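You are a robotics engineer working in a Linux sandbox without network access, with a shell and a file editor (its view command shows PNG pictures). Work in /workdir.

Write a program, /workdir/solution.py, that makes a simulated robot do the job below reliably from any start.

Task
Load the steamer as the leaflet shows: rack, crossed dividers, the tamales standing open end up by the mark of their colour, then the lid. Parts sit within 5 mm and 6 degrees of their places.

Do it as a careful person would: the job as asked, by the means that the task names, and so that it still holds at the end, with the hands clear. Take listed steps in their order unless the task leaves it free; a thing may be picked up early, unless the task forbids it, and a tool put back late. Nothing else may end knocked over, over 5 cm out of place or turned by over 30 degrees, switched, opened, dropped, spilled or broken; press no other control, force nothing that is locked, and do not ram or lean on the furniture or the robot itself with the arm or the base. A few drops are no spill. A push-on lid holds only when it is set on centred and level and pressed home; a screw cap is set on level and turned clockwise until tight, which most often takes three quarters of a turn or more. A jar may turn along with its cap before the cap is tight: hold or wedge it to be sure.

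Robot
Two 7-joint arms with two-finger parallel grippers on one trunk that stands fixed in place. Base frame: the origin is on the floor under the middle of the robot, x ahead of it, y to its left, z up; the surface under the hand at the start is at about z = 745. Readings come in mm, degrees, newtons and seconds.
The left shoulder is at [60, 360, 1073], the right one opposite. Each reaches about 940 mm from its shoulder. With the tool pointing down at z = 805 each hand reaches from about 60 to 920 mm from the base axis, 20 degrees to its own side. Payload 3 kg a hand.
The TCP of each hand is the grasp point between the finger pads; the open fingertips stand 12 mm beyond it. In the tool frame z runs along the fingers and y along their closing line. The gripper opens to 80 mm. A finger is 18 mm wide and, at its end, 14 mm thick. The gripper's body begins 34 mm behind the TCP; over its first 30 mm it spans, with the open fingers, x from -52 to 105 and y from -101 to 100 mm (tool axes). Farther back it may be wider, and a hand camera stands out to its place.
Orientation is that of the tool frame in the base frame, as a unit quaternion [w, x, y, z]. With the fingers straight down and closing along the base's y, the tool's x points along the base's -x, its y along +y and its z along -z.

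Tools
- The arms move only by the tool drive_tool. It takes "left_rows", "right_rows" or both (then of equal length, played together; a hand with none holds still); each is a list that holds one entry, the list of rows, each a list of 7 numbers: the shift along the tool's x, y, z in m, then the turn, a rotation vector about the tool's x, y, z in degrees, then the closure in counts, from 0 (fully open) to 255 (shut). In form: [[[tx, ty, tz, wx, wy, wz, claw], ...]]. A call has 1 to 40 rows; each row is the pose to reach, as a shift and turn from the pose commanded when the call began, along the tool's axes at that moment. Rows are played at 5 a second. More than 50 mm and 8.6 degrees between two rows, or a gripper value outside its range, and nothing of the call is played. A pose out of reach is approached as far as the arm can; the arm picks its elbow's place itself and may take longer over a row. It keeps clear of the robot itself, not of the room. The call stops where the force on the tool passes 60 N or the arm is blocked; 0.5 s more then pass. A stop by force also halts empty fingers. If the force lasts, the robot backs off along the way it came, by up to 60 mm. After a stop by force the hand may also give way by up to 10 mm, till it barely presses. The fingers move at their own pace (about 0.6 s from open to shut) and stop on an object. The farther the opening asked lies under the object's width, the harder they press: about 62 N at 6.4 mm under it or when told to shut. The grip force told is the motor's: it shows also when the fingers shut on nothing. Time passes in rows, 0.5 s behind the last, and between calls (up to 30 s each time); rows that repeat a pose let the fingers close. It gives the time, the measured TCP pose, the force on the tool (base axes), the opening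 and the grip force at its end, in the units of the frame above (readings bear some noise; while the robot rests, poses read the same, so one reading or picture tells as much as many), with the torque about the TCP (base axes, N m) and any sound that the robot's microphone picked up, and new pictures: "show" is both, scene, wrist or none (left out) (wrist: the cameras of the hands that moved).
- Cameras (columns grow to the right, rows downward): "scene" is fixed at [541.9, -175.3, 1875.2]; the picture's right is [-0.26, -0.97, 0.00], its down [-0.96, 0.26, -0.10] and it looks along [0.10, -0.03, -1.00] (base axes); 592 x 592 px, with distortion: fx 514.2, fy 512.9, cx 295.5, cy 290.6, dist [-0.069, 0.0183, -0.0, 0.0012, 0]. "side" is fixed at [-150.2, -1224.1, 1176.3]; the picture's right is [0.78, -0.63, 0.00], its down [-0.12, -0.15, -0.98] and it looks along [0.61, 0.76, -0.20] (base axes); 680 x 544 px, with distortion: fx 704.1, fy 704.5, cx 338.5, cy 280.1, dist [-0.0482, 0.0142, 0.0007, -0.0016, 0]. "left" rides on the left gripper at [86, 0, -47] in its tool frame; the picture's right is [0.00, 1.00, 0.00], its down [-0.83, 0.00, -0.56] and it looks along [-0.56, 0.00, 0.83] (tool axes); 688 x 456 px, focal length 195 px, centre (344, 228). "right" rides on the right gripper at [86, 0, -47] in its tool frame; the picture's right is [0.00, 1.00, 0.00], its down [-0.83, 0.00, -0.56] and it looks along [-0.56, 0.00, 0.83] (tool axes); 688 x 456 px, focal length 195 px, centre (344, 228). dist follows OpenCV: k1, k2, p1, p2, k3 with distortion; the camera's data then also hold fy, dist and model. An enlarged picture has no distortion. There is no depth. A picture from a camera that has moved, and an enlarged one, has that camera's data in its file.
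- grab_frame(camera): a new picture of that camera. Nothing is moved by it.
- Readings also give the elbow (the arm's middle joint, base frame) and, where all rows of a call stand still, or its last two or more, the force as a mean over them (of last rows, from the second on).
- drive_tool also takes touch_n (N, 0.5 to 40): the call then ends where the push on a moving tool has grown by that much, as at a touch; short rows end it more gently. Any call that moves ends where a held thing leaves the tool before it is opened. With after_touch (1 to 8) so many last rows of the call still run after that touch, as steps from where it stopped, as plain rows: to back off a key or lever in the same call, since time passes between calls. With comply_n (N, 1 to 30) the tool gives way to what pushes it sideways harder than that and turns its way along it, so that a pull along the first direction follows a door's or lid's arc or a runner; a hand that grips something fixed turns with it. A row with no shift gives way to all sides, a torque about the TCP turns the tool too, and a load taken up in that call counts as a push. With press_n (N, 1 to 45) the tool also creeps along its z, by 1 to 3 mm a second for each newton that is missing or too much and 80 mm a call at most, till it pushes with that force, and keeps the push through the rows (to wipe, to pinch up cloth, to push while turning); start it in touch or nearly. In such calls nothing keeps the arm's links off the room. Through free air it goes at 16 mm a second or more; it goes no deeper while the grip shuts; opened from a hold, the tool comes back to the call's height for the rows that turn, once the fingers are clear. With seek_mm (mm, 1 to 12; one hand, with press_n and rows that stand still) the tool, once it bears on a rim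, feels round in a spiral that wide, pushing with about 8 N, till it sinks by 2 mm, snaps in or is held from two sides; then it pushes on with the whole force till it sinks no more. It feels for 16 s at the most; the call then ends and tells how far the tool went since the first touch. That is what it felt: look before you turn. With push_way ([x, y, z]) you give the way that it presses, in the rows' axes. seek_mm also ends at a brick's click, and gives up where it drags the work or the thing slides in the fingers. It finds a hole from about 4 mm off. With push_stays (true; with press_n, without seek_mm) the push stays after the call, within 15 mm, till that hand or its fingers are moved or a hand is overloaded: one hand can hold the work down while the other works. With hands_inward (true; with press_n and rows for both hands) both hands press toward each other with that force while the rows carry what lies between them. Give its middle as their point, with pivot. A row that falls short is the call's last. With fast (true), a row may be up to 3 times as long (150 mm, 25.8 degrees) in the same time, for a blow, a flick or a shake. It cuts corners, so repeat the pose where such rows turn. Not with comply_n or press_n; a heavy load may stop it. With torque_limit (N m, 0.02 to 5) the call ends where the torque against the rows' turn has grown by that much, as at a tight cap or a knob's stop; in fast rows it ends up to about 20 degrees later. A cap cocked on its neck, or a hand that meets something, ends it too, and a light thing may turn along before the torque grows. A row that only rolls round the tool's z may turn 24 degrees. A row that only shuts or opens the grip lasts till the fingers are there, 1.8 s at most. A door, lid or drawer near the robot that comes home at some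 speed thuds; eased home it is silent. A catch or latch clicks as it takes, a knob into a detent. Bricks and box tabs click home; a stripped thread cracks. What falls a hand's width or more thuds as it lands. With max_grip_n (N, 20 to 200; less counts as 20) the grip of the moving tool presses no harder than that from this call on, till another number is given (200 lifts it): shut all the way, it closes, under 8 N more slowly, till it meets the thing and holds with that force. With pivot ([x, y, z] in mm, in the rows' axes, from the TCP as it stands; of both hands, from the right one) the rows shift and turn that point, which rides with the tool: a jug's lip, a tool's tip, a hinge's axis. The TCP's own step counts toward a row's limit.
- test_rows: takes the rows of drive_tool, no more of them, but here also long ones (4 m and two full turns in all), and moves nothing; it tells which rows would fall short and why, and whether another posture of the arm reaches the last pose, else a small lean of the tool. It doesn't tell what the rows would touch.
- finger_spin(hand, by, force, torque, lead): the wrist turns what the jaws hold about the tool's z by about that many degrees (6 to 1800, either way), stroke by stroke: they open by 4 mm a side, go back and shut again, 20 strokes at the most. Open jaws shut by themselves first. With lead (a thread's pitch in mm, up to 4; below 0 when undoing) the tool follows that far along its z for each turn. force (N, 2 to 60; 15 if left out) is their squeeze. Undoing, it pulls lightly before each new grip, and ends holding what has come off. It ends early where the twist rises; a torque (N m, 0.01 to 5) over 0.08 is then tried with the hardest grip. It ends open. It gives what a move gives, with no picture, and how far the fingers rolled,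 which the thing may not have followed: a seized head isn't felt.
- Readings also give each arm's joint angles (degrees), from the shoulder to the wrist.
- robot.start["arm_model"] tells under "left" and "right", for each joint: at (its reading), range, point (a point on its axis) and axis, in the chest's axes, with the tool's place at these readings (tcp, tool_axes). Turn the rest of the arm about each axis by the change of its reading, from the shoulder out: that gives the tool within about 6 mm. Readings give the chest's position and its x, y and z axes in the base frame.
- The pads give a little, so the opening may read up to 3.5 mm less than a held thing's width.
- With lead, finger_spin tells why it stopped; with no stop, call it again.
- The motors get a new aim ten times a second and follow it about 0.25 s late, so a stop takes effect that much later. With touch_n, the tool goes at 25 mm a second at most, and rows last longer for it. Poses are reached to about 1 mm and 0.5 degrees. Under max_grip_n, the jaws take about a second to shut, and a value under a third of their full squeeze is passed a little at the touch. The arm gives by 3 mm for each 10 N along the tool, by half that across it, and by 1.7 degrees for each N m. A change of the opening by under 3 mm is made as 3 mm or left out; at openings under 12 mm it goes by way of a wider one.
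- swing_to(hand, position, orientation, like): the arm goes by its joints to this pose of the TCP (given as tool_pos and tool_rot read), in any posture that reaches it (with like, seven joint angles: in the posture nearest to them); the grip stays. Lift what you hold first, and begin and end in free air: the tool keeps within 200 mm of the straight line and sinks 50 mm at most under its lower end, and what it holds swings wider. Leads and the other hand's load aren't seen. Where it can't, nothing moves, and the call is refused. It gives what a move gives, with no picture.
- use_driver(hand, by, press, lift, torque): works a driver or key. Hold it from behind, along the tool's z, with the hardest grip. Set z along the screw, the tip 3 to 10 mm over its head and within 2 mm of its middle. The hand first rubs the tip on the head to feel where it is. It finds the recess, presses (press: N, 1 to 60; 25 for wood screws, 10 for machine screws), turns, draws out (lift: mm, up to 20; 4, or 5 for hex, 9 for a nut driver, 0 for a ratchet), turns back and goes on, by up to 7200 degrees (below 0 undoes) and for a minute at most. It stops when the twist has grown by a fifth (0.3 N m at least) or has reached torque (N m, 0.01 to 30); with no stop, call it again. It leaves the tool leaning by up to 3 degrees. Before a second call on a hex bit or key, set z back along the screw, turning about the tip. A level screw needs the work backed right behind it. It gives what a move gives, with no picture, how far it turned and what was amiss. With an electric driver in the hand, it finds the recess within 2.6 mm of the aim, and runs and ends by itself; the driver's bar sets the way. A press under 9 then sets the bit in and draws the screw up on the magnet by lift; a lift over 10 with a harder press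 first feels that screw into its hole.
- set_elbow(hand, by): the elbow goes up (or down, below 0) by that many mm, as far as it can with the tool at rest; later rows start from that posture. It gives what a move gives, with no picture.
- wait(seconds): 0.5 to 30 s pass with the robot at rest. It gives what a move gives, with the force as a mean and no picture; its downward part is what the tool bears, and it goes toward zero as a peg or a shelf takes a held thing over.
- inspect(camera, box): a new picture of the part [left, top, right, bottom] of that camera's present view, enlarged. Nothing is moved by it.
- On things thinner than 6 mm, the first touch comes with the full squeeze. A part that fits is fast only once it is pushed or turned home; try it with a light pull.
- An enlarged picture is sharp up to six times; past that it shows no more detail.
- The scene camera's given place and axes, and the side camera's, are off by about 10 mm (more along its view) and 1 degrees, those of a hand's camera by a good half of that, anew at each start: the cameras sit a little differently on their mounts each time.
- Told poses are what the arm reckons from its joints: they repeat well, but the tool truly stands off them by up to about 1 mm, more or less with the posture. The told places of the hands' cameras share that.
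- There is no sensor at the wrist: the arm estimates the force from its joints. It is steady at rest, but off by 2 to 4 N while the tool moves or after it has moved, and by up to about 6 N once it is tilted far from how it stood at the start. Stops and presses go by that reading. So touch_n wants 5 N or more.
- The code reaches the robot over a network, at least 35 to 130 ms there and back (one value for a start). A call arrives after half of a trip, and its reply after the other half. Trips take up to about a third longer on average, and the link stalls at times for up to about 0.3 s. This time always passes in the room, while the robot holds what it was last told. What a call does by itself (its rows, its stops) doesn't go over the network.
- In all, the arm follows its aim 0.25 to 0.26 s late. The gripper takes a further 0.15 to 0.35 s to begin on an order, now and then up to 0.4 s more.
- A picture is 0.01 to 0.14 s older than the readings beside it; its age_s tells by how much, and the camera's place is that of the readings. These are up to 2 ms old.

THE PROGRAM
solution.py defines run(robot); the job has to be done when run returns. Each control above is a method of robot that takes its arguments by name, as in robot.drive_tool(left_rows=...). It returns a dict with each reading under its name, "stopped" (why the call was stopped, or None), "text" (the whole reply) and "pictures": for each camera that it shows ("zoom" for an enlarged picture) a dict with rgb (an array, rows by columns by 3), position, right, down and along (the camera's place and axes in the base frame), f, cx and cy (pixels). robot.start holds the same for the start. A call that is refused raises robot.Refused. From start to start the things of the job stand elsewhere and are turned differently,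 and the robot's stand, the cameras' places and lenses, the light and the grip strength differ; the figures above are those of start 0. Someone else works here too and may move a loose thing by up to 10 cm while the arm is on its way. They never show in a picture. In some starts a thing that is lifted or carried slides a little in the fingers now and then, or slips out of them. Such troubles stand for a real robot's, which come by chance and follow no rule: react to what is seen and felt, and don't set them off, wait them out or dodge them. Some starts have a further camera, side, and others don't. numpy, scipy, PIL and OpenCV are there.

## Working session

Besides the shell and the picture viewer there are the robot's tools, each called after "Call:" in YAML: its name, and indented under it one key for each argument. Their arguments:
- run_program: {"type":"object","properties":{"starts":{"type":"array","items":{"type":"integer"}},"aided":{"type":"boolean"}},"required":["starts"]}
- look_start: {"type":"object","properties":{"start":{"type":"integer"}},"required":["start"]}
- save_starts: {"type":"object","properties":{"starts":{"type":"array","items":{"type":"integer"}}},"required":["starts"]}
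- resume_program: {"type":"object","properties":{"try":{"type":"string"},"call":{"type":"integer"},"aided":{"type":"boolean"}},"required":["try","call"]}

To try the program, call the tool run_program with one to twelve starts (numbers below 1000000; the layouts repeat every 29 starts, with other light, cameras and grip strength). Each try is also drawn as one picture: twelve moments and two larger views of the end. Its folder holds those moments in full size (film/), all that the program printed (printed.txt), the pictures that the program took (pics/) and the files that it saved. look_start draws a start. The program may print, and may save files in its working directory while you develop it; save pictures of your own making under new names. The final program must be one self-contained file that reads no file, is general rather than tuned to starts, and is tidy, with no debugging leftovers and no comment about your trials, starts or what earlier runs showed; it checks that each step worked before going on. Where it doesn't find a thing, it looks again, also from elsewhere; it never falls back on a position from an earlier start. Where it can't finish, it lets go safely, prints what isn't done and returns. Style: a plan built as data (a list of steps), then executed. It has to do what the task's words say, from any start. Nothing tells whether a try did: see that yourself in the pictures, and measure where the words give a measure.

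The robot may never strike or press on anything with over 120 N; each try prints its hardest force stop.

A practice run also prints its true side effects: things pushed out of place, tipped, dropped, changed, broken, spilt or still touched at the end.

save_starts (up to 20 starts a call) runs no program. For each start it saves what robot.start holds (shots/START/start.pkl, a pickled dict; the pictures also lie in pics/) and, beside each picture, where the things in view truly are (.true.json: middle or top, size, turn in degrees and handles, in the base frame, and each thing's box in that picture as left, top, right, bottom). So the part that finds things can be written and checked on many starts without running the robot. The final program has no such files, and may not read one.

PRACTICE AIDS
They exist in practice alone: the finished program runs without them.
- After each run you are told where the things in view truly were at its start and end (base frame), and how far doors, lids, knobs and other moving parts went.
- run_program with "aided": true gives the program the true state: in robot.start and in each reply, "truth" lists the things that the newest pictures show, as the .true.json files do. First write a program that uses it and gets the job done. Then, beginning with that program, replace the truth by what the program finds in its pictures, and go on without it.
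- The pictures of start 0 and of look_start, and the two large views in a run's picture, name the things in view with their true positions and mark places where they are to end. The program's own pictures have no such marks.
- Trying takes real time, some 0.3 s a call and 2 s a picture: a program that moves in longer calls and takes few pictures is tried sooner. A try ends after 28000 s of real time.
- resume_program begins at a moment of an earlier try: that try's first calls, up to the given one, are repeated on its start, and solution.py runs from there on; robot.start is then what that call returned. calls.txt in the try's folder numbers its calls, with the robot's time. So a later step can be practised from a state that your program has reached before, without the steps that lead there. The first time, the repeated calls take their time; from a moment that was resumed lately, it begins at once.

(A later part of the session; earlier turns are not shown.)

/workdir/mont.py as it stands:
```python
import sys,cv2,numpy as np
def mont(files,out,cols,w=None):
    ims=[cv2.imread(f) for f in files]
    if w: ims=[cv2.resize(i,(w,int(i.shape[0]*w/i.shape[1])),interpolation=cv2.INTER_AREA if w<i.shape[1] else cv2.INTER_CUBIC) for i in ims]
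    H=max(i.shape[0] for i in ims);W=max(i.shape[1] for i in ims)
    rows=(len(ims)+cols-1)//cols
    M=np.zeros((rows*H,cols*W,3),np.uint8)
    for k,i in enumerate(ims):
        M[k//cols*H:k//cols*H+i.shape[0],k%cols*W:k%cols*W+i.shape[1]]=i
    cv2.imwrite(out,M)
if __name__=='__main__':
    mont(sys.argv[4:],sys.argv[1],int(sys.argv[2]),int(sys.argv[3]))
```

View /workdir/v/a.png

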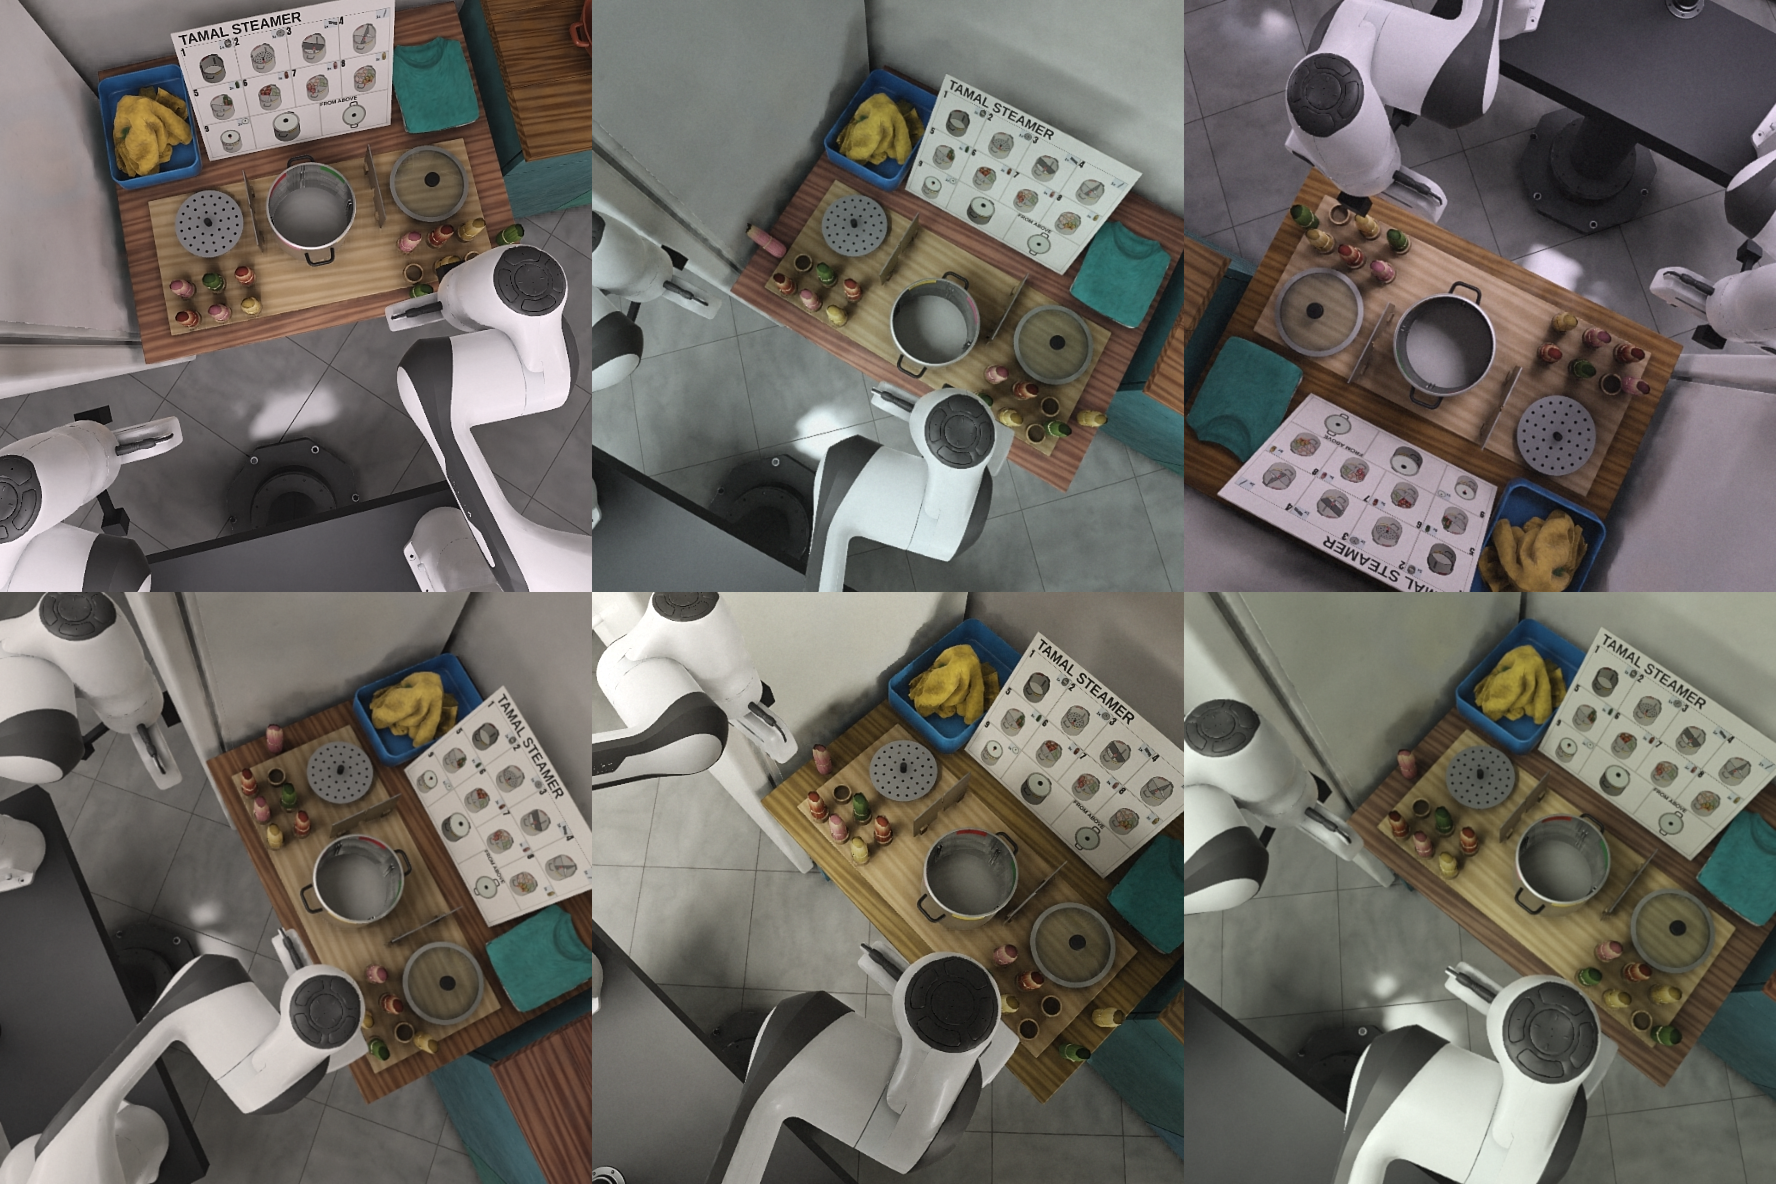

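```bash
cd /workdir; cat > solution.py <<'E'
import numpy as np, cv2
def run(robot):
    def z(cam,box,name):
        r=robot.inspect(camera=cam,box=box)
        p=r['pictures']['zoom']
        print(name,{k:(v if k!='rgb' else v.shape) for k,v in p.items()})
        cv2.imwrite(name+'.png',p['rgb'][...,::-1])
        return r
    r=z('scene',[165,0,405,170],'leaf')
    print(r['text']); print(list(r))
    z('scene',[175,20,295,130],'leaf1')
    z('scene',[280,10,400,120],'leaf2')
    z('scene',[255,150,370,270],'pot')
    z('scene',[165,165,275,270],'rack')
    z('scene',[360,130,480,240],'lid')
    z('scene',[160,250,275,340],'tam')
    z('side',[230,250,370,370],'s1')
    z('side',[330,240,480,390],'s2')
    z('side',[410,300,600,460],'s3')
    z('side',[410,200,610,380],'s4')
    print(robot.start.get('truth'))
E
python3 - <<'E'
import json,glob
for s in range(29):
    for f in glob.glob(f'/workdir/shots/{s}/pics/*scene.true.json'):
        for t in json.load(open(f))['things']:
            if t['tilt']>2: print(s,t)
E
```

```text
1 {'name': 'pink tamal', 'centre': [764.0, 221.0, 789.0], 'size': [33.0, 33.0, 103.0], 'yaw': -71.0, 'tilt': 53, 'foot_top_z': [741.0, 836.0], 'box': [153, 223, 194, 258]}
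10 {'name': 'pink tamal', 'centre': [764.0, 341.0, 805.0], 'size': [34.0, 34.0, 108.0], 'yaw': 5.0, 'tilt': 35, 'foot_top_z': [749.0, 861.0], 'box': [79, 245, 129, 274]}
16 {'name': 'pink tamal', 'centre': [800.0, 242.0, 791.0], 'size': [34.0, 34.0, 105.0], 'yaw': 74.0, 'tilt': 48, 'foot_top_z': [741.0, 840.0], 'box': [274, 107, 299, 152]}
18 {'name': 'pink tamal', 'centre': [713.0, 345.0, 809.0], 'size': [35.0, 35.0, 110.0], 'yaw': -129.0, 'tilt': 31, 'foot_top_z': [749.0, 868.0], 'box': [339, 120, 362, 163]}
24 {'name': 'pink tamal', 'centre': [770.0, 299.0, 785.0], 'size': [33.0, 33.0, 103.0], 'yaw': -163.0, 'tilt': 66, 'foot_top_z': [744.0, 827.0], 'box': [376, 177, 408, 221]}
28 {'name': 'pink tamal', 'centre': [794.0, 269.0, 774.0], 'size': [33.0, 33.0, 103.0], 'yaw': -68.0, 'tilt': 61, 'foot_top_z': [731.0, 816.0], 'box': [176, 166, 210, 206]}
```

Call:
run_program:
  starts: [0]
  aided: true

```text
start 0: the program ran to its end; ended at 1 s after 11 calls; force stops 0; side effects: none; picture: runs/003_start0/film.png
truly, at the start (base frame, mm): steamer pot middle [795.0, -249.0, 829.0], turned -93.0 degrees; steamer rack middle [844.0, -35.0, 781.0], turned 1.0 degrees; lower divider middle [838.0, -134.0, 801.0], turned -3.0 degrees; upper divider middle [826.0, -399.0, 801.0], turned -3.0 degrees; green tamal middle [656.0, -655.0, 797.0], turned 2.0 degrees; green tamal middle [585.0, -436.0, 797.0], turned 61.0 degrees; green tamal middle [714.0, -18.0, 806.0], turned -93.0 degrees; red tamal middle [692.0, -507.0, 806.0], turned -93.0 degrees; red tamal middle [711.0, -85.0, 806.0], turned -93.0 degrees; red tamal middle [652.0, 52.0, 806.0], turned -93.0 degrees; pink tamal middle [695.0, -440.0, 806.0], turned -93.0 degrees; pink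 tamal middle [717.0, 49.0, 806.0], turned -93.0 degrees; pink tamal middle [649.0, -15.0, 806.0], turned -93.0 degrees; yellow tamal middle [689.0, -574.0, 806.0], turned -93.0 degrees; yellow tamal middle [626.0, -504.0, 806.0], turned -93.0 degrees; yellow tamal middle [645.0, -82.0, 806.0], turned -93.0 degrees
truly, at the end (base frame, mm): steamer pot middle [795.0, -249.0, 829.0], turned -93.0 degrees; steamer rack middle [844.0, -35.0, 781.0], turned 1.0 degrees; lower divider middle [838.0, -134.0, 801.0], turned -3.0 degrees; upper divider middle [826.0, -399.0, 801.0], turned -3.0 degrees; green tamal middle [656.0, -655.0, 797.0], turned 2.0 degrees; green tamal middle [585.0, -436.0, 797.0], turned 61.0 degrees; green tamal middle [714.0, -18.0, 806.0], turned -93.0 degrees; red tamal middle [692.0, -507.0, 806.0], turned -93.0 degrees; red tamal middle [711.0, -85.0, 806.0], turned -93.0 degrees; red tamal middle [652.0, 52.0, 806.0], turned -93.0 degrees; pink tamal middle [695.0, -440.0, 806.0], turned -93.0 degrees; pink tamal middle [717.0, 49.0, 806.0], turned -93.0 degrees; pink tamal middle [649.0, -15.0, 806.0], turned -93.0 degrees; yellow tamal middle [689.0, -574.0, 806.0], turned -93.0 degrees; yellow tamal middle [626.0, -504.0, 806.0], turned -93.0 degrees; yellow tamal middle [645.0, -82.0, 806.0], turned -93.0 degrees
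.1,  1176.3]), 'right': array([ 0.7796, -0.6262,  0.    ]), 'down': array([-0.1224, -0.1524, -0.9807]), 'along': array([ 0.6141,  0.7646, -0.1954]), 'f': 2115.3, 'cx': -179.5, 'cy': 242.9, 'age_s': 0.073, 'rgb': (545, 680, 3)}
[{'name': 'steamer pot', 'centre': [795.0, -249.0, 829.0], 'size': [171.0, 233.0, 150.0], 'yaw': -93.0, 'tilt': 0, 'foot_top_z': [755.0, 904.0]}, {'name': 'steamer rack', 'centre': [844.0, -35.0, 781.0], 'size': [150.0, 150.0, 52.0], 'yaw': 1.0, 'tilt': 0, 'foot_top_z': [755.0, 807.0]}, {'name': 'lower divider', 'centre': [838.0, -134.0, 801.0], 'size': [162.0, 2.0, 93.0], 'yaw': -3.0, 'tilt': 2, 'foot_top_z': [755.0, 848.0]}, {'name': 'upper divider', 'centre': [826.0, -399.0, 801.0], 'size': [162.0, 2.0, 93.0], 'yaw': -3.0, 'tilt': 2, 'foot_top_z': [755.0, 848.0]}, {'name': 'green tamal', 'centre': [656.0, -655.0, 797.0], 'size': [33.0, 33.0, 103.0], 'yaw': 2.0, 'tilt': 0, 'foot_top_z': [745.0, 848.0]}, {'name': 'green tamal', 'centre': [585.0, -436.0, 797.0], 'size': [33.0, 33.0, 103.0], 'yaw': 61.0, 'tilt': 0, 'foot_top_z': [745.0, 848.0]}, {'name': 'green tamal', 'centre': [714.0, -18.0, 806.0], 'size': [33.0, 33.0, 103.0], 'yaw': -93.0, 'tilt': 0, 'foot_top_z': [755.0, 858.0]}, {'name': 'red tamal', 'centre': [692.0, -507.0, 806.0], 'size': [33.0, 33.0, 103.0], 'yaw': -93.0, 'tilt': 0, 'foot_top_z': [755.0, 858.0]}, {'name': 'red tamal', 'centre': [711.0, -85.0, 806.0], 'size': [33.0, 33.0, 103.0], 'yaw': -93.0, 'tilt': 0, 'foot_top_z': [755.0, 858.0]}, {'name': 'red tamal', 'centre': [652.0, 52.0, 806.0], 'size': [33.0, 33.0, 103.0], 'yaw': -93.0, 'tilt': 0, 'foot_top_z': [755.0, 858.0]}, {'name': 'pink tamal', 'centre': [695.0, -440.0, 806.0], 'size': [33.0, 33.0, 103.0], 'yaw': -93.0, 'tilt': 0, 'foot_top_z': [755.0, 858.0]}, {'name': 'pink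 tamal', 'centre': [717.0, 49.0, 806.0], 'size': [33.0, 33.0, 103.0], 'yaw': -93.0, 'tilt': 0, 'foot_top_z': [755.0, 858.0]}, {'name': 'pink tamal', 'centre': [649.0, -15.0, 806.0], 'size': [33.0, 33.0, 103.0], 'yaw': -93.0, 'tilt': 0, 'foot_top_z': [755.0, 858.0]}, {'name': 'yellow tamal', 'centre': [689.0, -574.0, 806.0], 'size': [33.0, 33.0, 103.0], 'yaw': -93.0, 'tilt': 0, 'foot_top_z': [755.0, 858.0]}, {'name': 'yellow tamal', 'centre': [626.0, -504.0, 806.0], 'size': [33.0, 33.0, 103.0], 'yaw': -93.0, 'tilt': 0, 'foot_top_z': [755.0, 858.0]}, {'name': 'yellow tamal', 'centre': [645.0, -82.0, 806.0], 'size': [33.0, 33.0, 103.0], 'yaw': -93.0, 'tilt': 0, 'foot_top_z': [755.0, 858.0]}]
```

Call:
look_start:
  start: 1

```text
time_s: 0.0
left_tool_pos: [573.5, 209.7, 1060.9]
left_tool_rot: [0.0, 0.001, 1.0, 0.0]
left_wrist_force: [0.0, 0.0, 0.0]
left_moment: [0.0, 0.0, 0.0]
left_gripper_width: 79.9
left_finger_force: 0.0
left_joint angles: [10.7, -1.5, 5.6, 121.9, 0.2, 59.6, 16.1]
left_elbow: [130.9, 338.0, 1391.0]
right_tool_pos: [570.6, -268.0, 1079.7]
right_tool_rot: [0.001, 0.0, 1.0, 0.0]
right_wrist_force: [0.0, 0.0, 0.0]
right_moment: [0.0, 0.0, 0.0]
right_gripper_width: 79.9
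right_finger_force: 0.0
right_joint angles: [5.3, -5.3, 4.8, 123.4, 0.5, 61.8, 9.9]
right_elbow: [111.8, -347.9, 1394.9]
chest position: [0.0, -0.1, 1072.9]
chest axes: [[1.0, -0.0001, 0.0], [0.0001, 1.0, 0.0], [0.0, 0.0, 1.0]]
pictures: runs/004_start1/pics/000_scene.png, runs/004_start1/pics/000_right.png, runs/004_start1/pics/000_left.png, runs/004_start1/pics/000_side.png
```

```bash
cd /workdir; ls runs/003_start0 runs/003_start0/*/; head -c 3000 runs/003_start0/printed.txt; cd runs/003_start0; python3 ../../mont.py ../../v/a.png 2 900 leaf1.png leaf2.png leaf.png s4.png;  python3 ../../mont.py ../../v/b.png 3 640 pot.png rack.png lid.png tam.png s1.png s2.png s3.png
```

```text
runs/003_start0:
calls.txt
film
film.png
leaf.png
leaf1.png
leaf2.png
lid.png
pics
pot.png
printed.txt
rack.png
s1.png
s2.png
s3.png
s4.png
solution.py
tam.png

runs/003_start0/film/:
00_0s.png
01_0s.png
02_0s.png
03_0s.png
04_0s.png
05_0s.png
06_1s.png
07_1s.png
08_1s.png
09_1s.png
10_1s.png
11_1s.png

runs/003_start0/pics/:
000_left.json
000_left.png
000_right.json
000_right.png
000_scene.json
000_scene.png
000_side.json
000_side.png
001_zoom.json
001_zoom.png
002_zoom.json
002_zoom.png
003_zoom.json
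003_zoom.png
004_zoom.json
004_zoom.png
005_zoom.json
005_zoom.png
006_zoom.json
006_zoom.png
007_zoom.json
007_zoom.png
008_zoom.json
008_zoom.png
009_zoom.json
009_zoom.png
010_zoom.json
010_zoom.png
011_zoom.json
011_zoom.png
leaf {'position': array([ 541.9, -175.3, 1875.2]), 'right': array([-0.2579, -0.9662,  0.    ]), 'down': array([-0.9614,  0.2566, -0.0993]), 'along': array([ 0.0959, -0.0256, -0.9951]), 'f': 1237.1, 'cx': 322.8, 'cy': 764.6, 'age_s': 0.075, 'rgb': (592, 592, 3)}
2.41 times; it has an f, cx and cy of its own
['stopped', 'text', '2.41 times; it has an f, cx and cy of its own', 'truth', 'pictures']
leaf1 {'position': array([ 541.9, -175.3, 1875.2]), 'right': array([-0.2579, -0.9662,  0.    ]), 'down': array([-0.9614,  0.2566, -0.0993]), 'along': array([ 0.0959, -0.0256, -0.9951]), 'f': 2476.7, 'cx': 594.8, 'cy': 1354.7, 'age_s': 0.072, 'rgb': (592, 592, 3)}
leaf2 {'position': array([ 541.9, -175.3, 1875.2]), 'right': array([-0.2579, -0.9662,  0.    ]), 'down': array([-0.9614,  0.2566, -0.0993]), 'along': array([ 0.0959, -0.0256, -0.9951]), 'f': 2483.7, 'cx': 77.1, 'cy': 1406.5, 'age_s': 0.078, 'rgb': (592, 592, 3)}
pot {'position': array([ 541.9, -175.3, 1875.2]), 'right': array([-0.2579, -0.9662,  0.    ]), 'down': array([-0.9614,  0.2566, -0.0993]), 'along': array([ 0.0959, -0.0256, -0.9951]), 'f': 2512.1, 'cx': 212.6, 'cy': 692.8, 'age_s': 0.074, 'rgb': (592, 592, 3)}
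rack {'position': array([ 541.9, -175.3, 1875.2]), 'right': array([-0.2579, -0.9662,  0.    ]), 'down': array([-0.9614,  0.2566, -0.0993]), 'along': array([ 0.0959, -0.0256, -0.9951]), 'f': 2734.2, 'cx': 700.7, 'cy': 688.6, 'age_s': 0.084, 'rgb': (592, 592, 3)}
lid {'position': array([ 541.9, -175.3, 1875.2]), 'right': array([-0.2579, -0.9662,  0.    ]), 'down': array([-0.9614,  0.2566, -0.0993]), 'along': array([ 0.0959, -0.0256, -0.9951]), 'f': 2487.2, 'cx': -312.6, 'cy': 813.7, 'age_s': 0.091, 'rgb': (592, 592, 3)}
tam {'position': array([ 541.9, -175.3, 1875.2]), 'right': array([-0.2579, -0.9662,  0.    ]), 'down': array([-0.9614,  0.2566, -0.0993]), 'along': array([ 0.0959, -0.0256, -0.9951]), 'f': 2626.2, 'cx': 696.5, 'cy': 273.2, 'age_s': 0.077, 'rgb': (592, 592, 3)}
s1 {'position': array([ -150.2, -1224.1,  1176.3]), 'right': array([ 0.7796, -0.6262,  0.    ]), 'down': array([-0.1224, -0.1524, -0.9807]), 'along': array([ 0.6141,  0.7646, -0.1954]), 'f': 3198.3, 'cx': 514.8, 'cy': 136.8, 'age_s': 0.084, 'rgb': (545, 680, 3)}
s2 {'position': array([ -150.2, -1224.1,  1176.3]), 'right': array([ 0.7796, -0.6262,  0.    ]), 'down': array([-0.1224, -0.1524, -0.9807]), 'along': array([ 0.6141,  0.7646, -0.1954]), 'f': 2553.6, 'cx': 97.7, 'cy': 145.6, 'age_s': 0.081, 'rgb': (545, 680, 3)}
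s3 {'position': array([ -150.2, -1224.1,  1176.3]), 'right': array([ 0.7796, -0.6262,  0.    ]), 'down': array([-0.1224, -0.1524, -0.9807]), 'along': array([ 0.6141,  0.7646, -0.1954]), 'f': 2374.9, 'cx': -226.9, 'cy': -67.3, 'age_s': 0.077, 'rgb': (545, 680, 3)}
s4 {'position': array([ -150.2, -1224.1,  1176.3]), 'right': array([ 0.7796, -0.6262,  0.    ]), 'down': array([-0.1224, -0.1524, -0.9807]), 'along': array([ 0.6141,  0.7646, -0.1954]), 'f': 2115.3, 'cx': -179.5, 'cy': 242.9, 'age_s': 0.073
```

View /workdir/v/a.png

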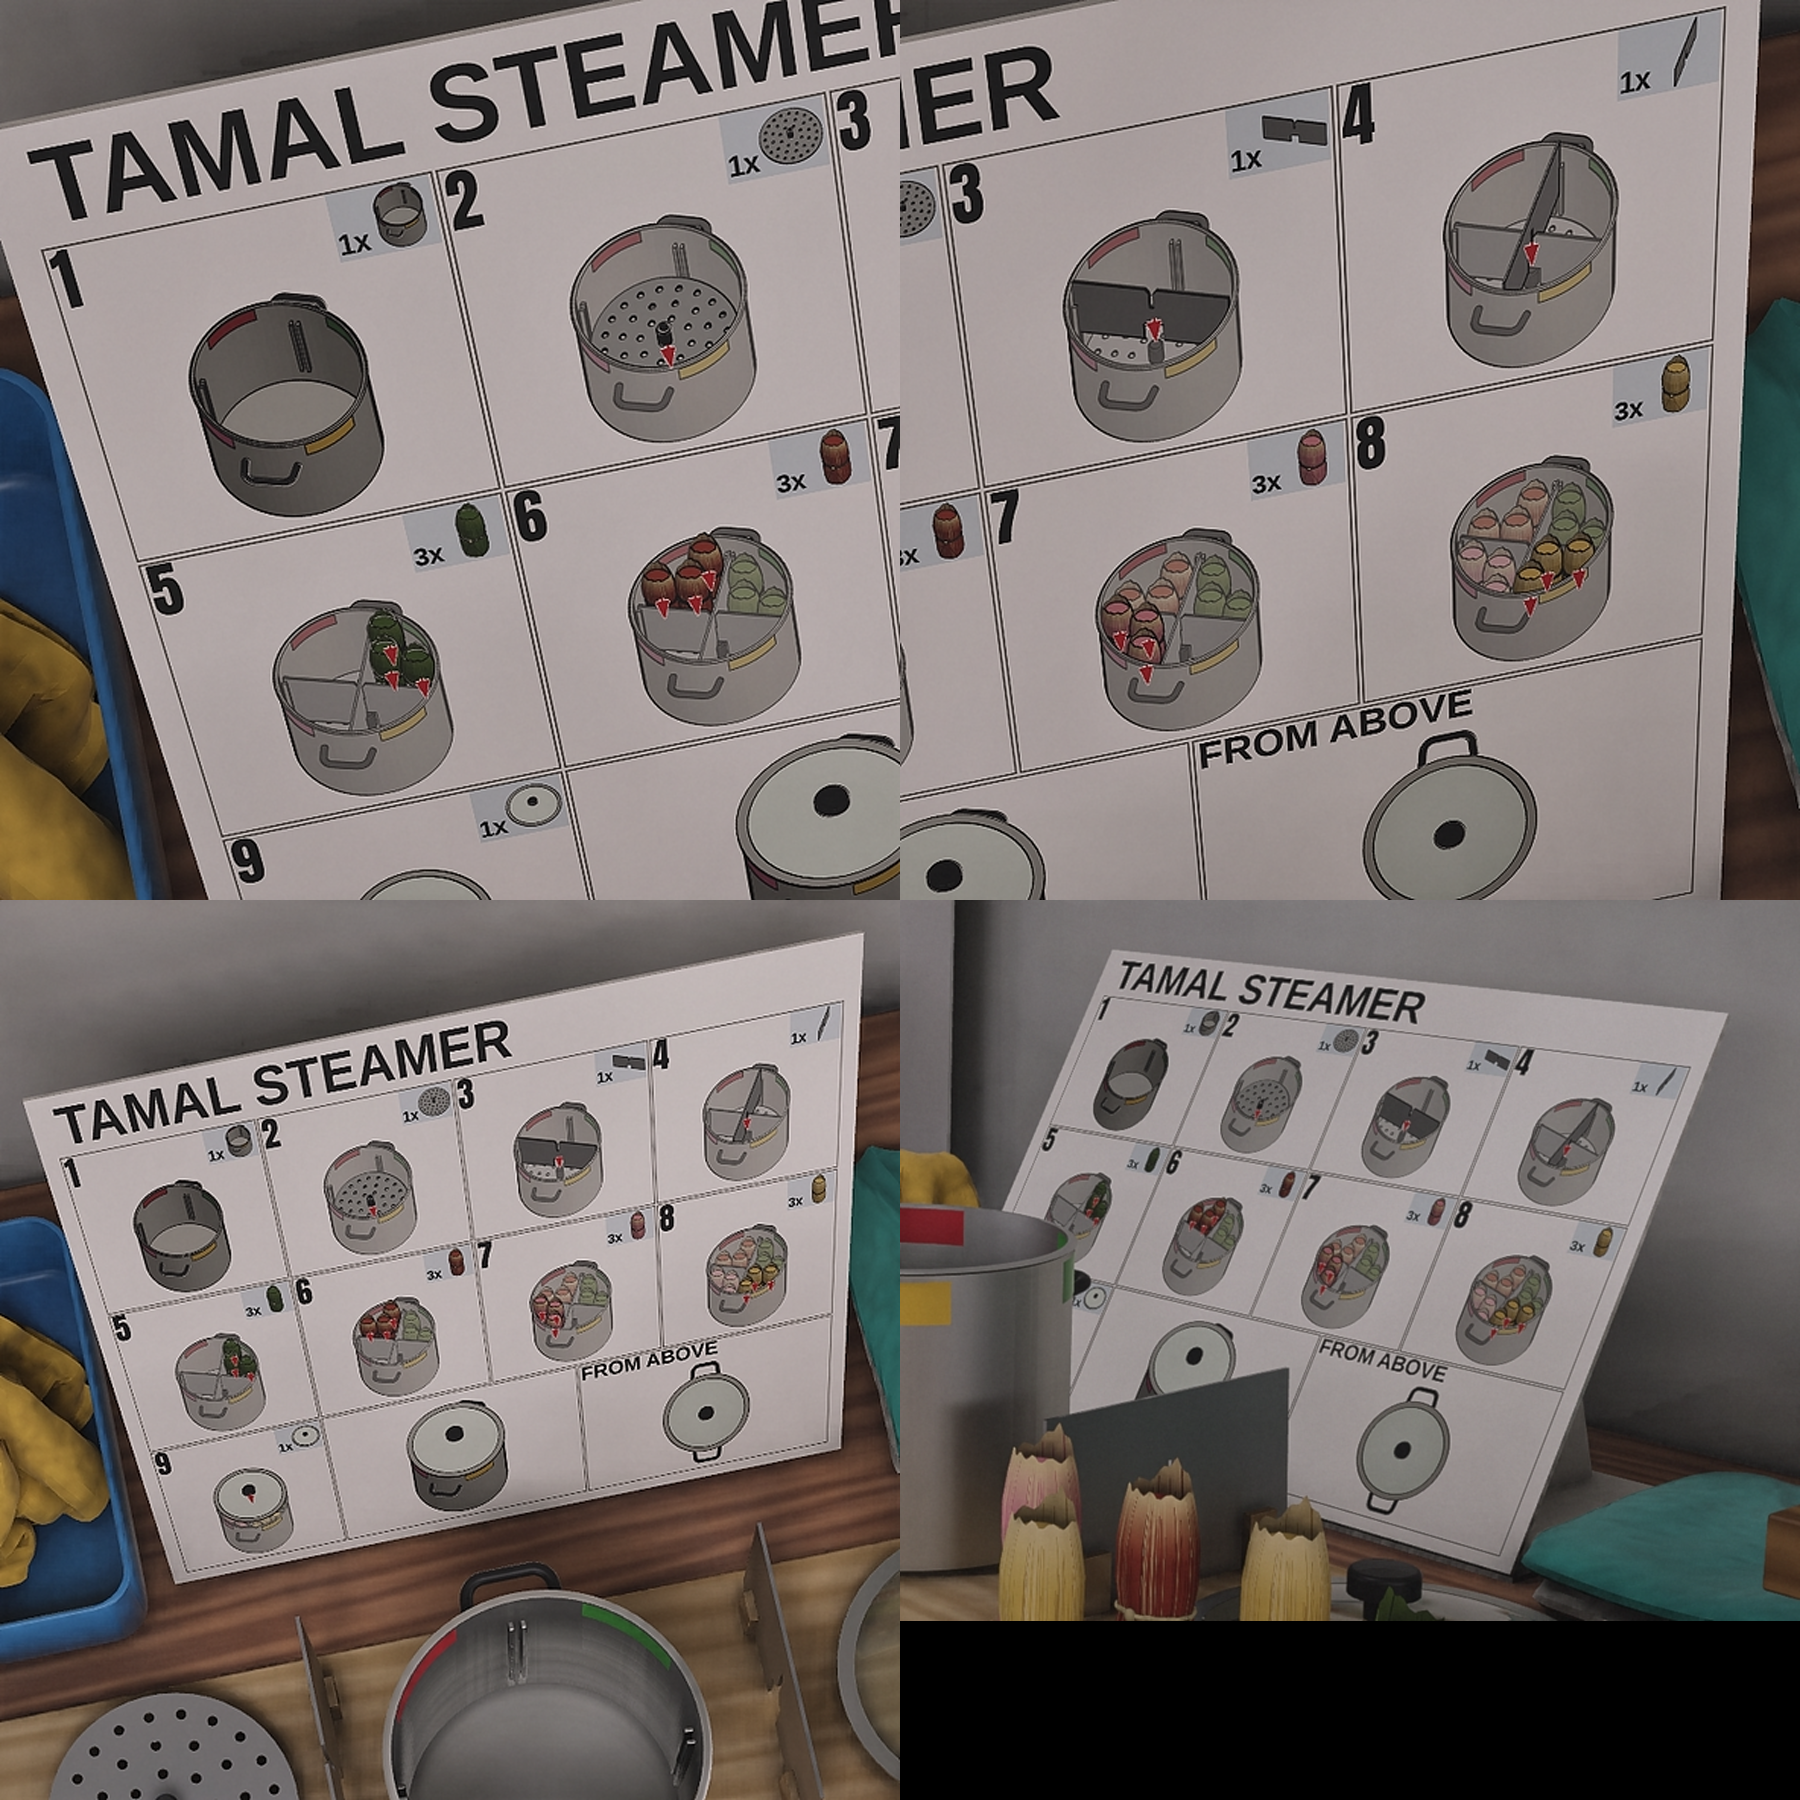

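View /workdir/v/b.png

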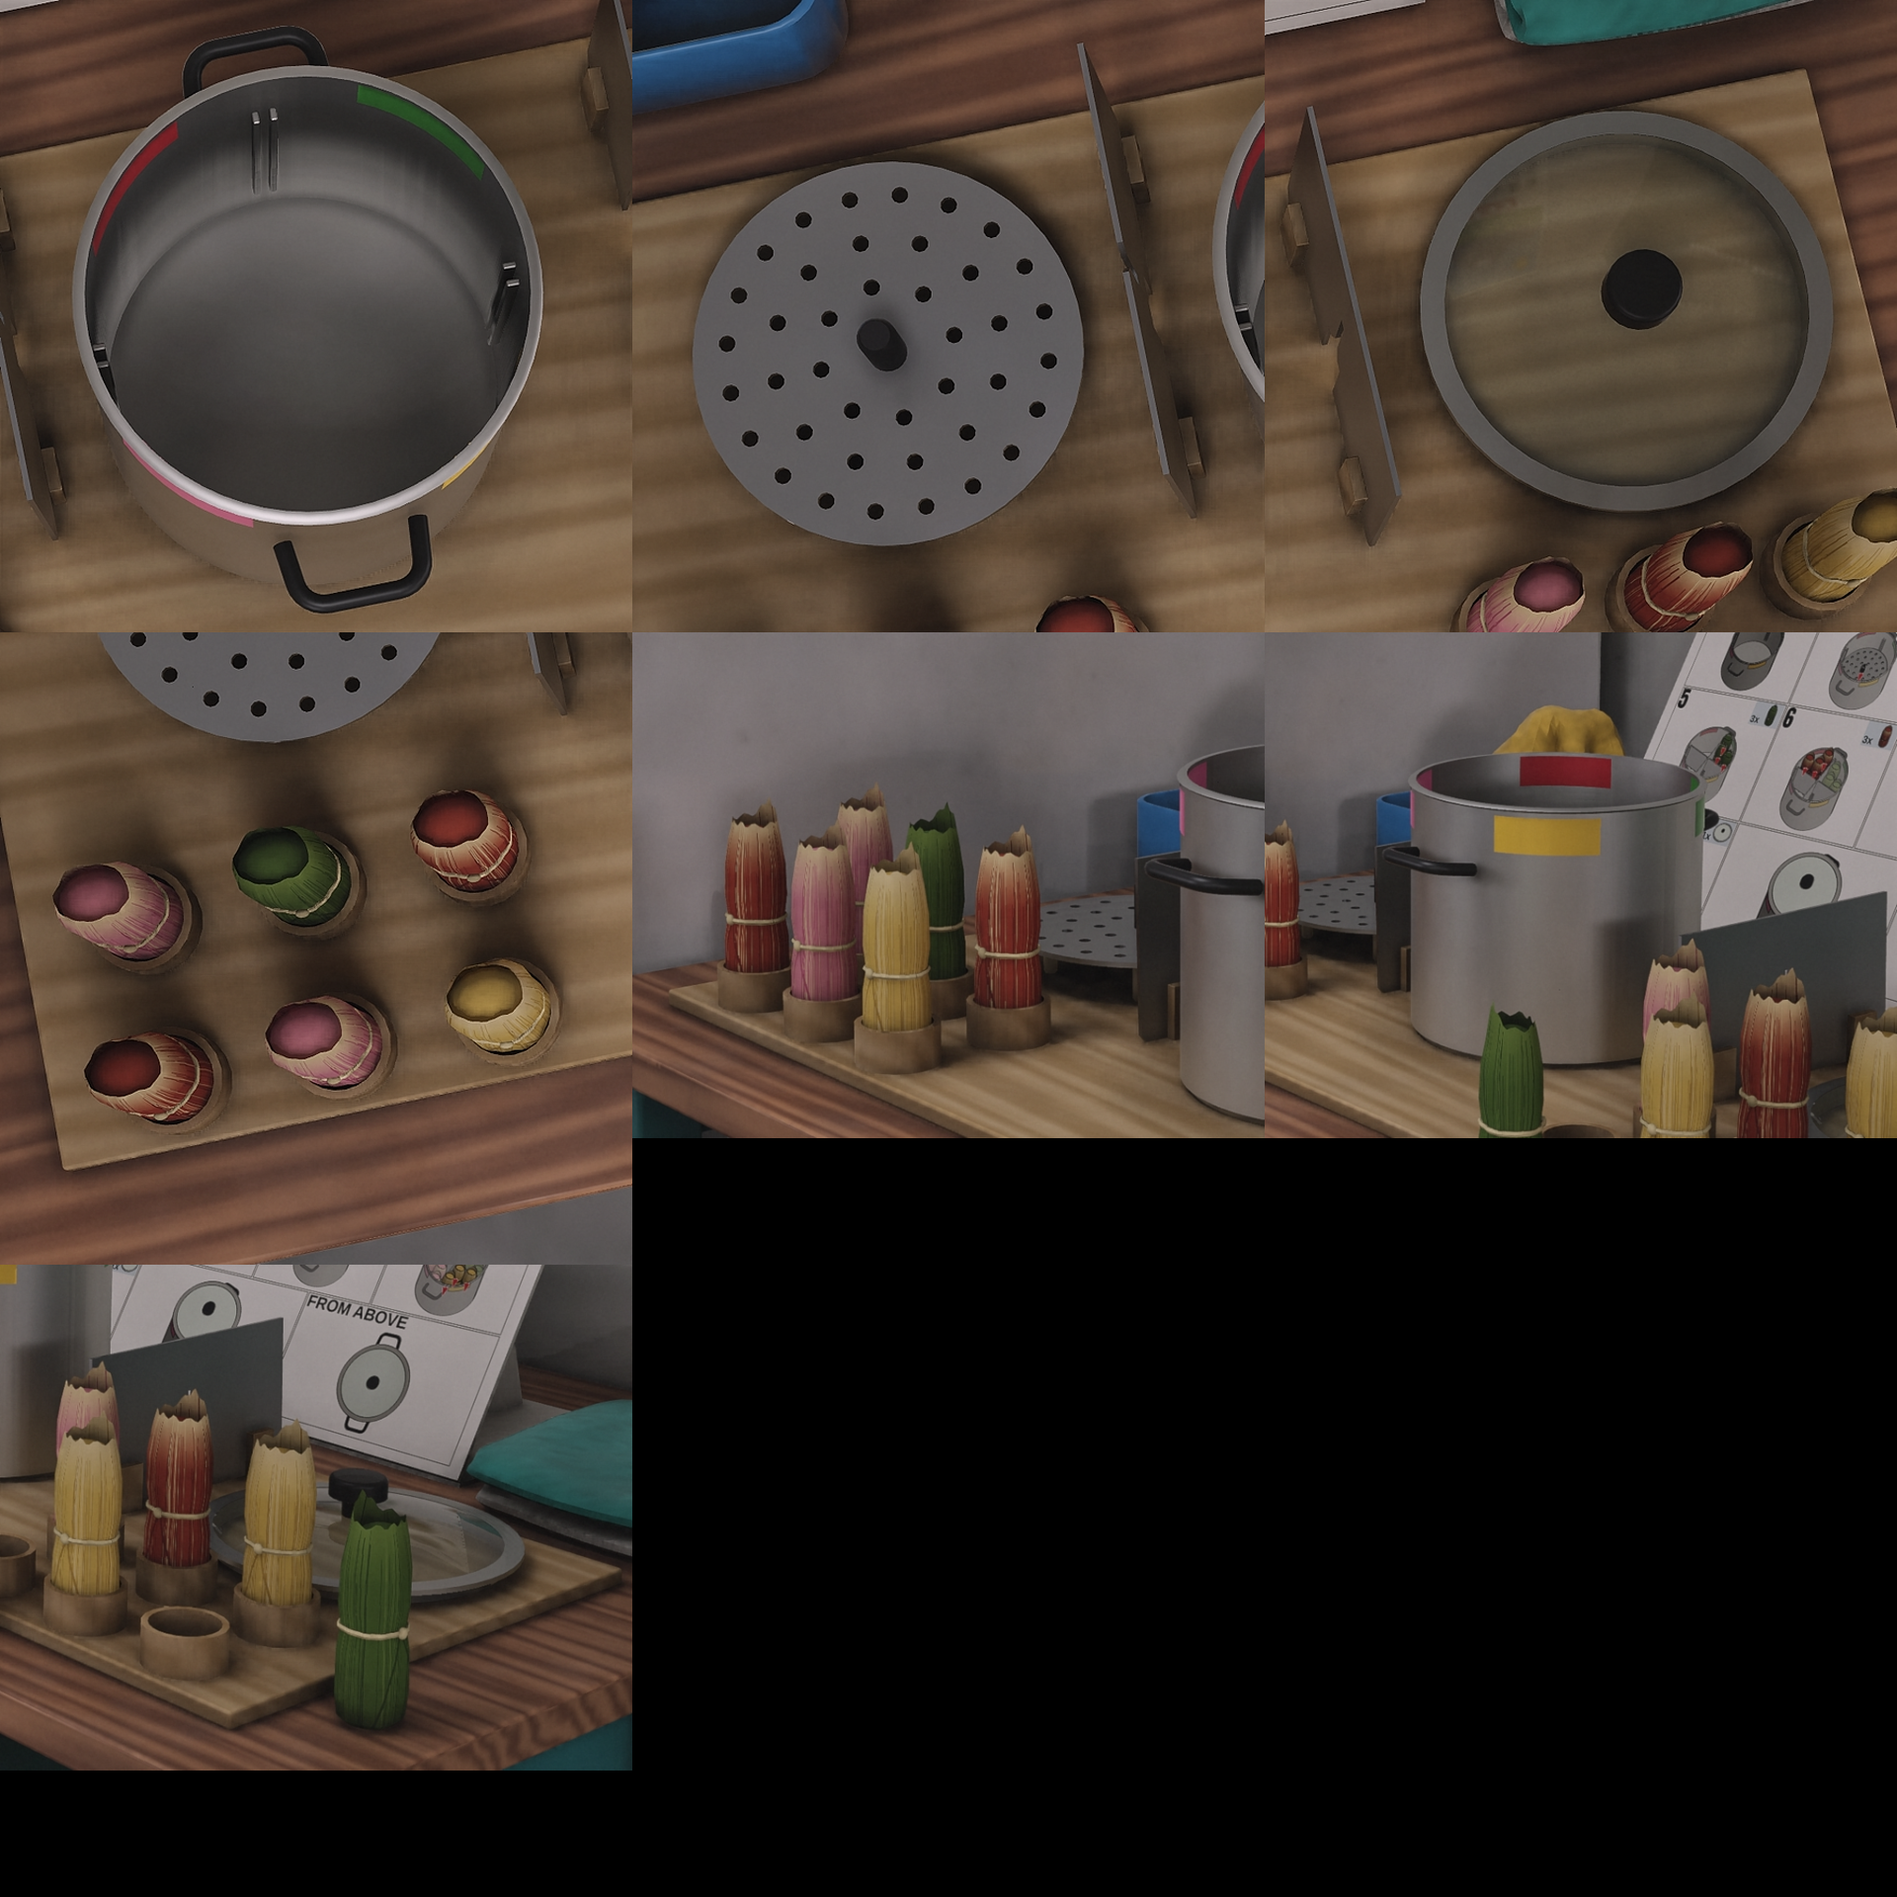

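View /workdir/runs/004_start1/pics/000_side.png

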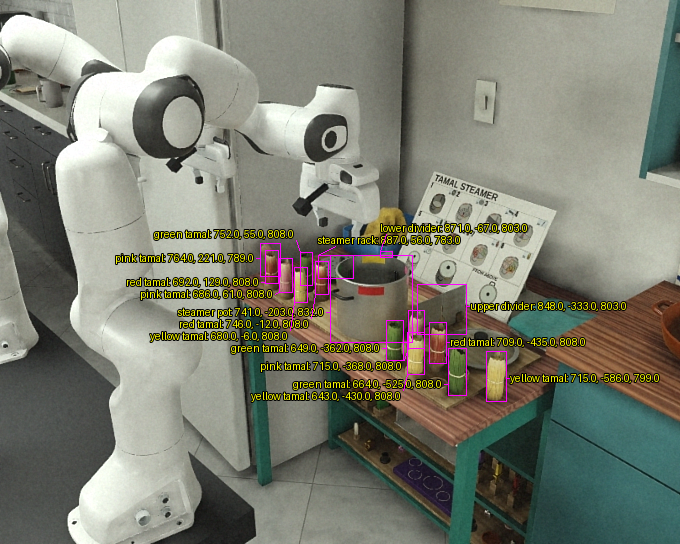

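```bash
cd /workdir; cat > solution.py <<'E'
import numpy as np, cv2
def proj(p,X):
    d=np.array(X)-p['position']
    x,y=d@p['right']/(d@p['along']),d@p['down']/(d@p['along'])
    k=p.get('dist',[0]*5); r=x*x+y*y; s=1+k[0]*r+k[1]*r*r
    return p['cx']+p['f']*x*s,p['cy']+p['f']*y*s
def run(robot):
    r=robot.wait(seconds=3)
    print(r['text'])
    r=robot.grab_frame(camera='scene')
    for t in r['truth']:
        if t['tilt']>3:
            print(t)
            for c,h in (('scene',50),('left',60),('side',55)):
                u,v=proj(robot.start['pictures'][c],t['centre'])
                try:
                    robot.inspect(camera=c,box=[int(u-h),int(v-h),int(u+h),int(v+h)])
                except robot.Refused as e: print(e)
E
```

```text
(no output)
```

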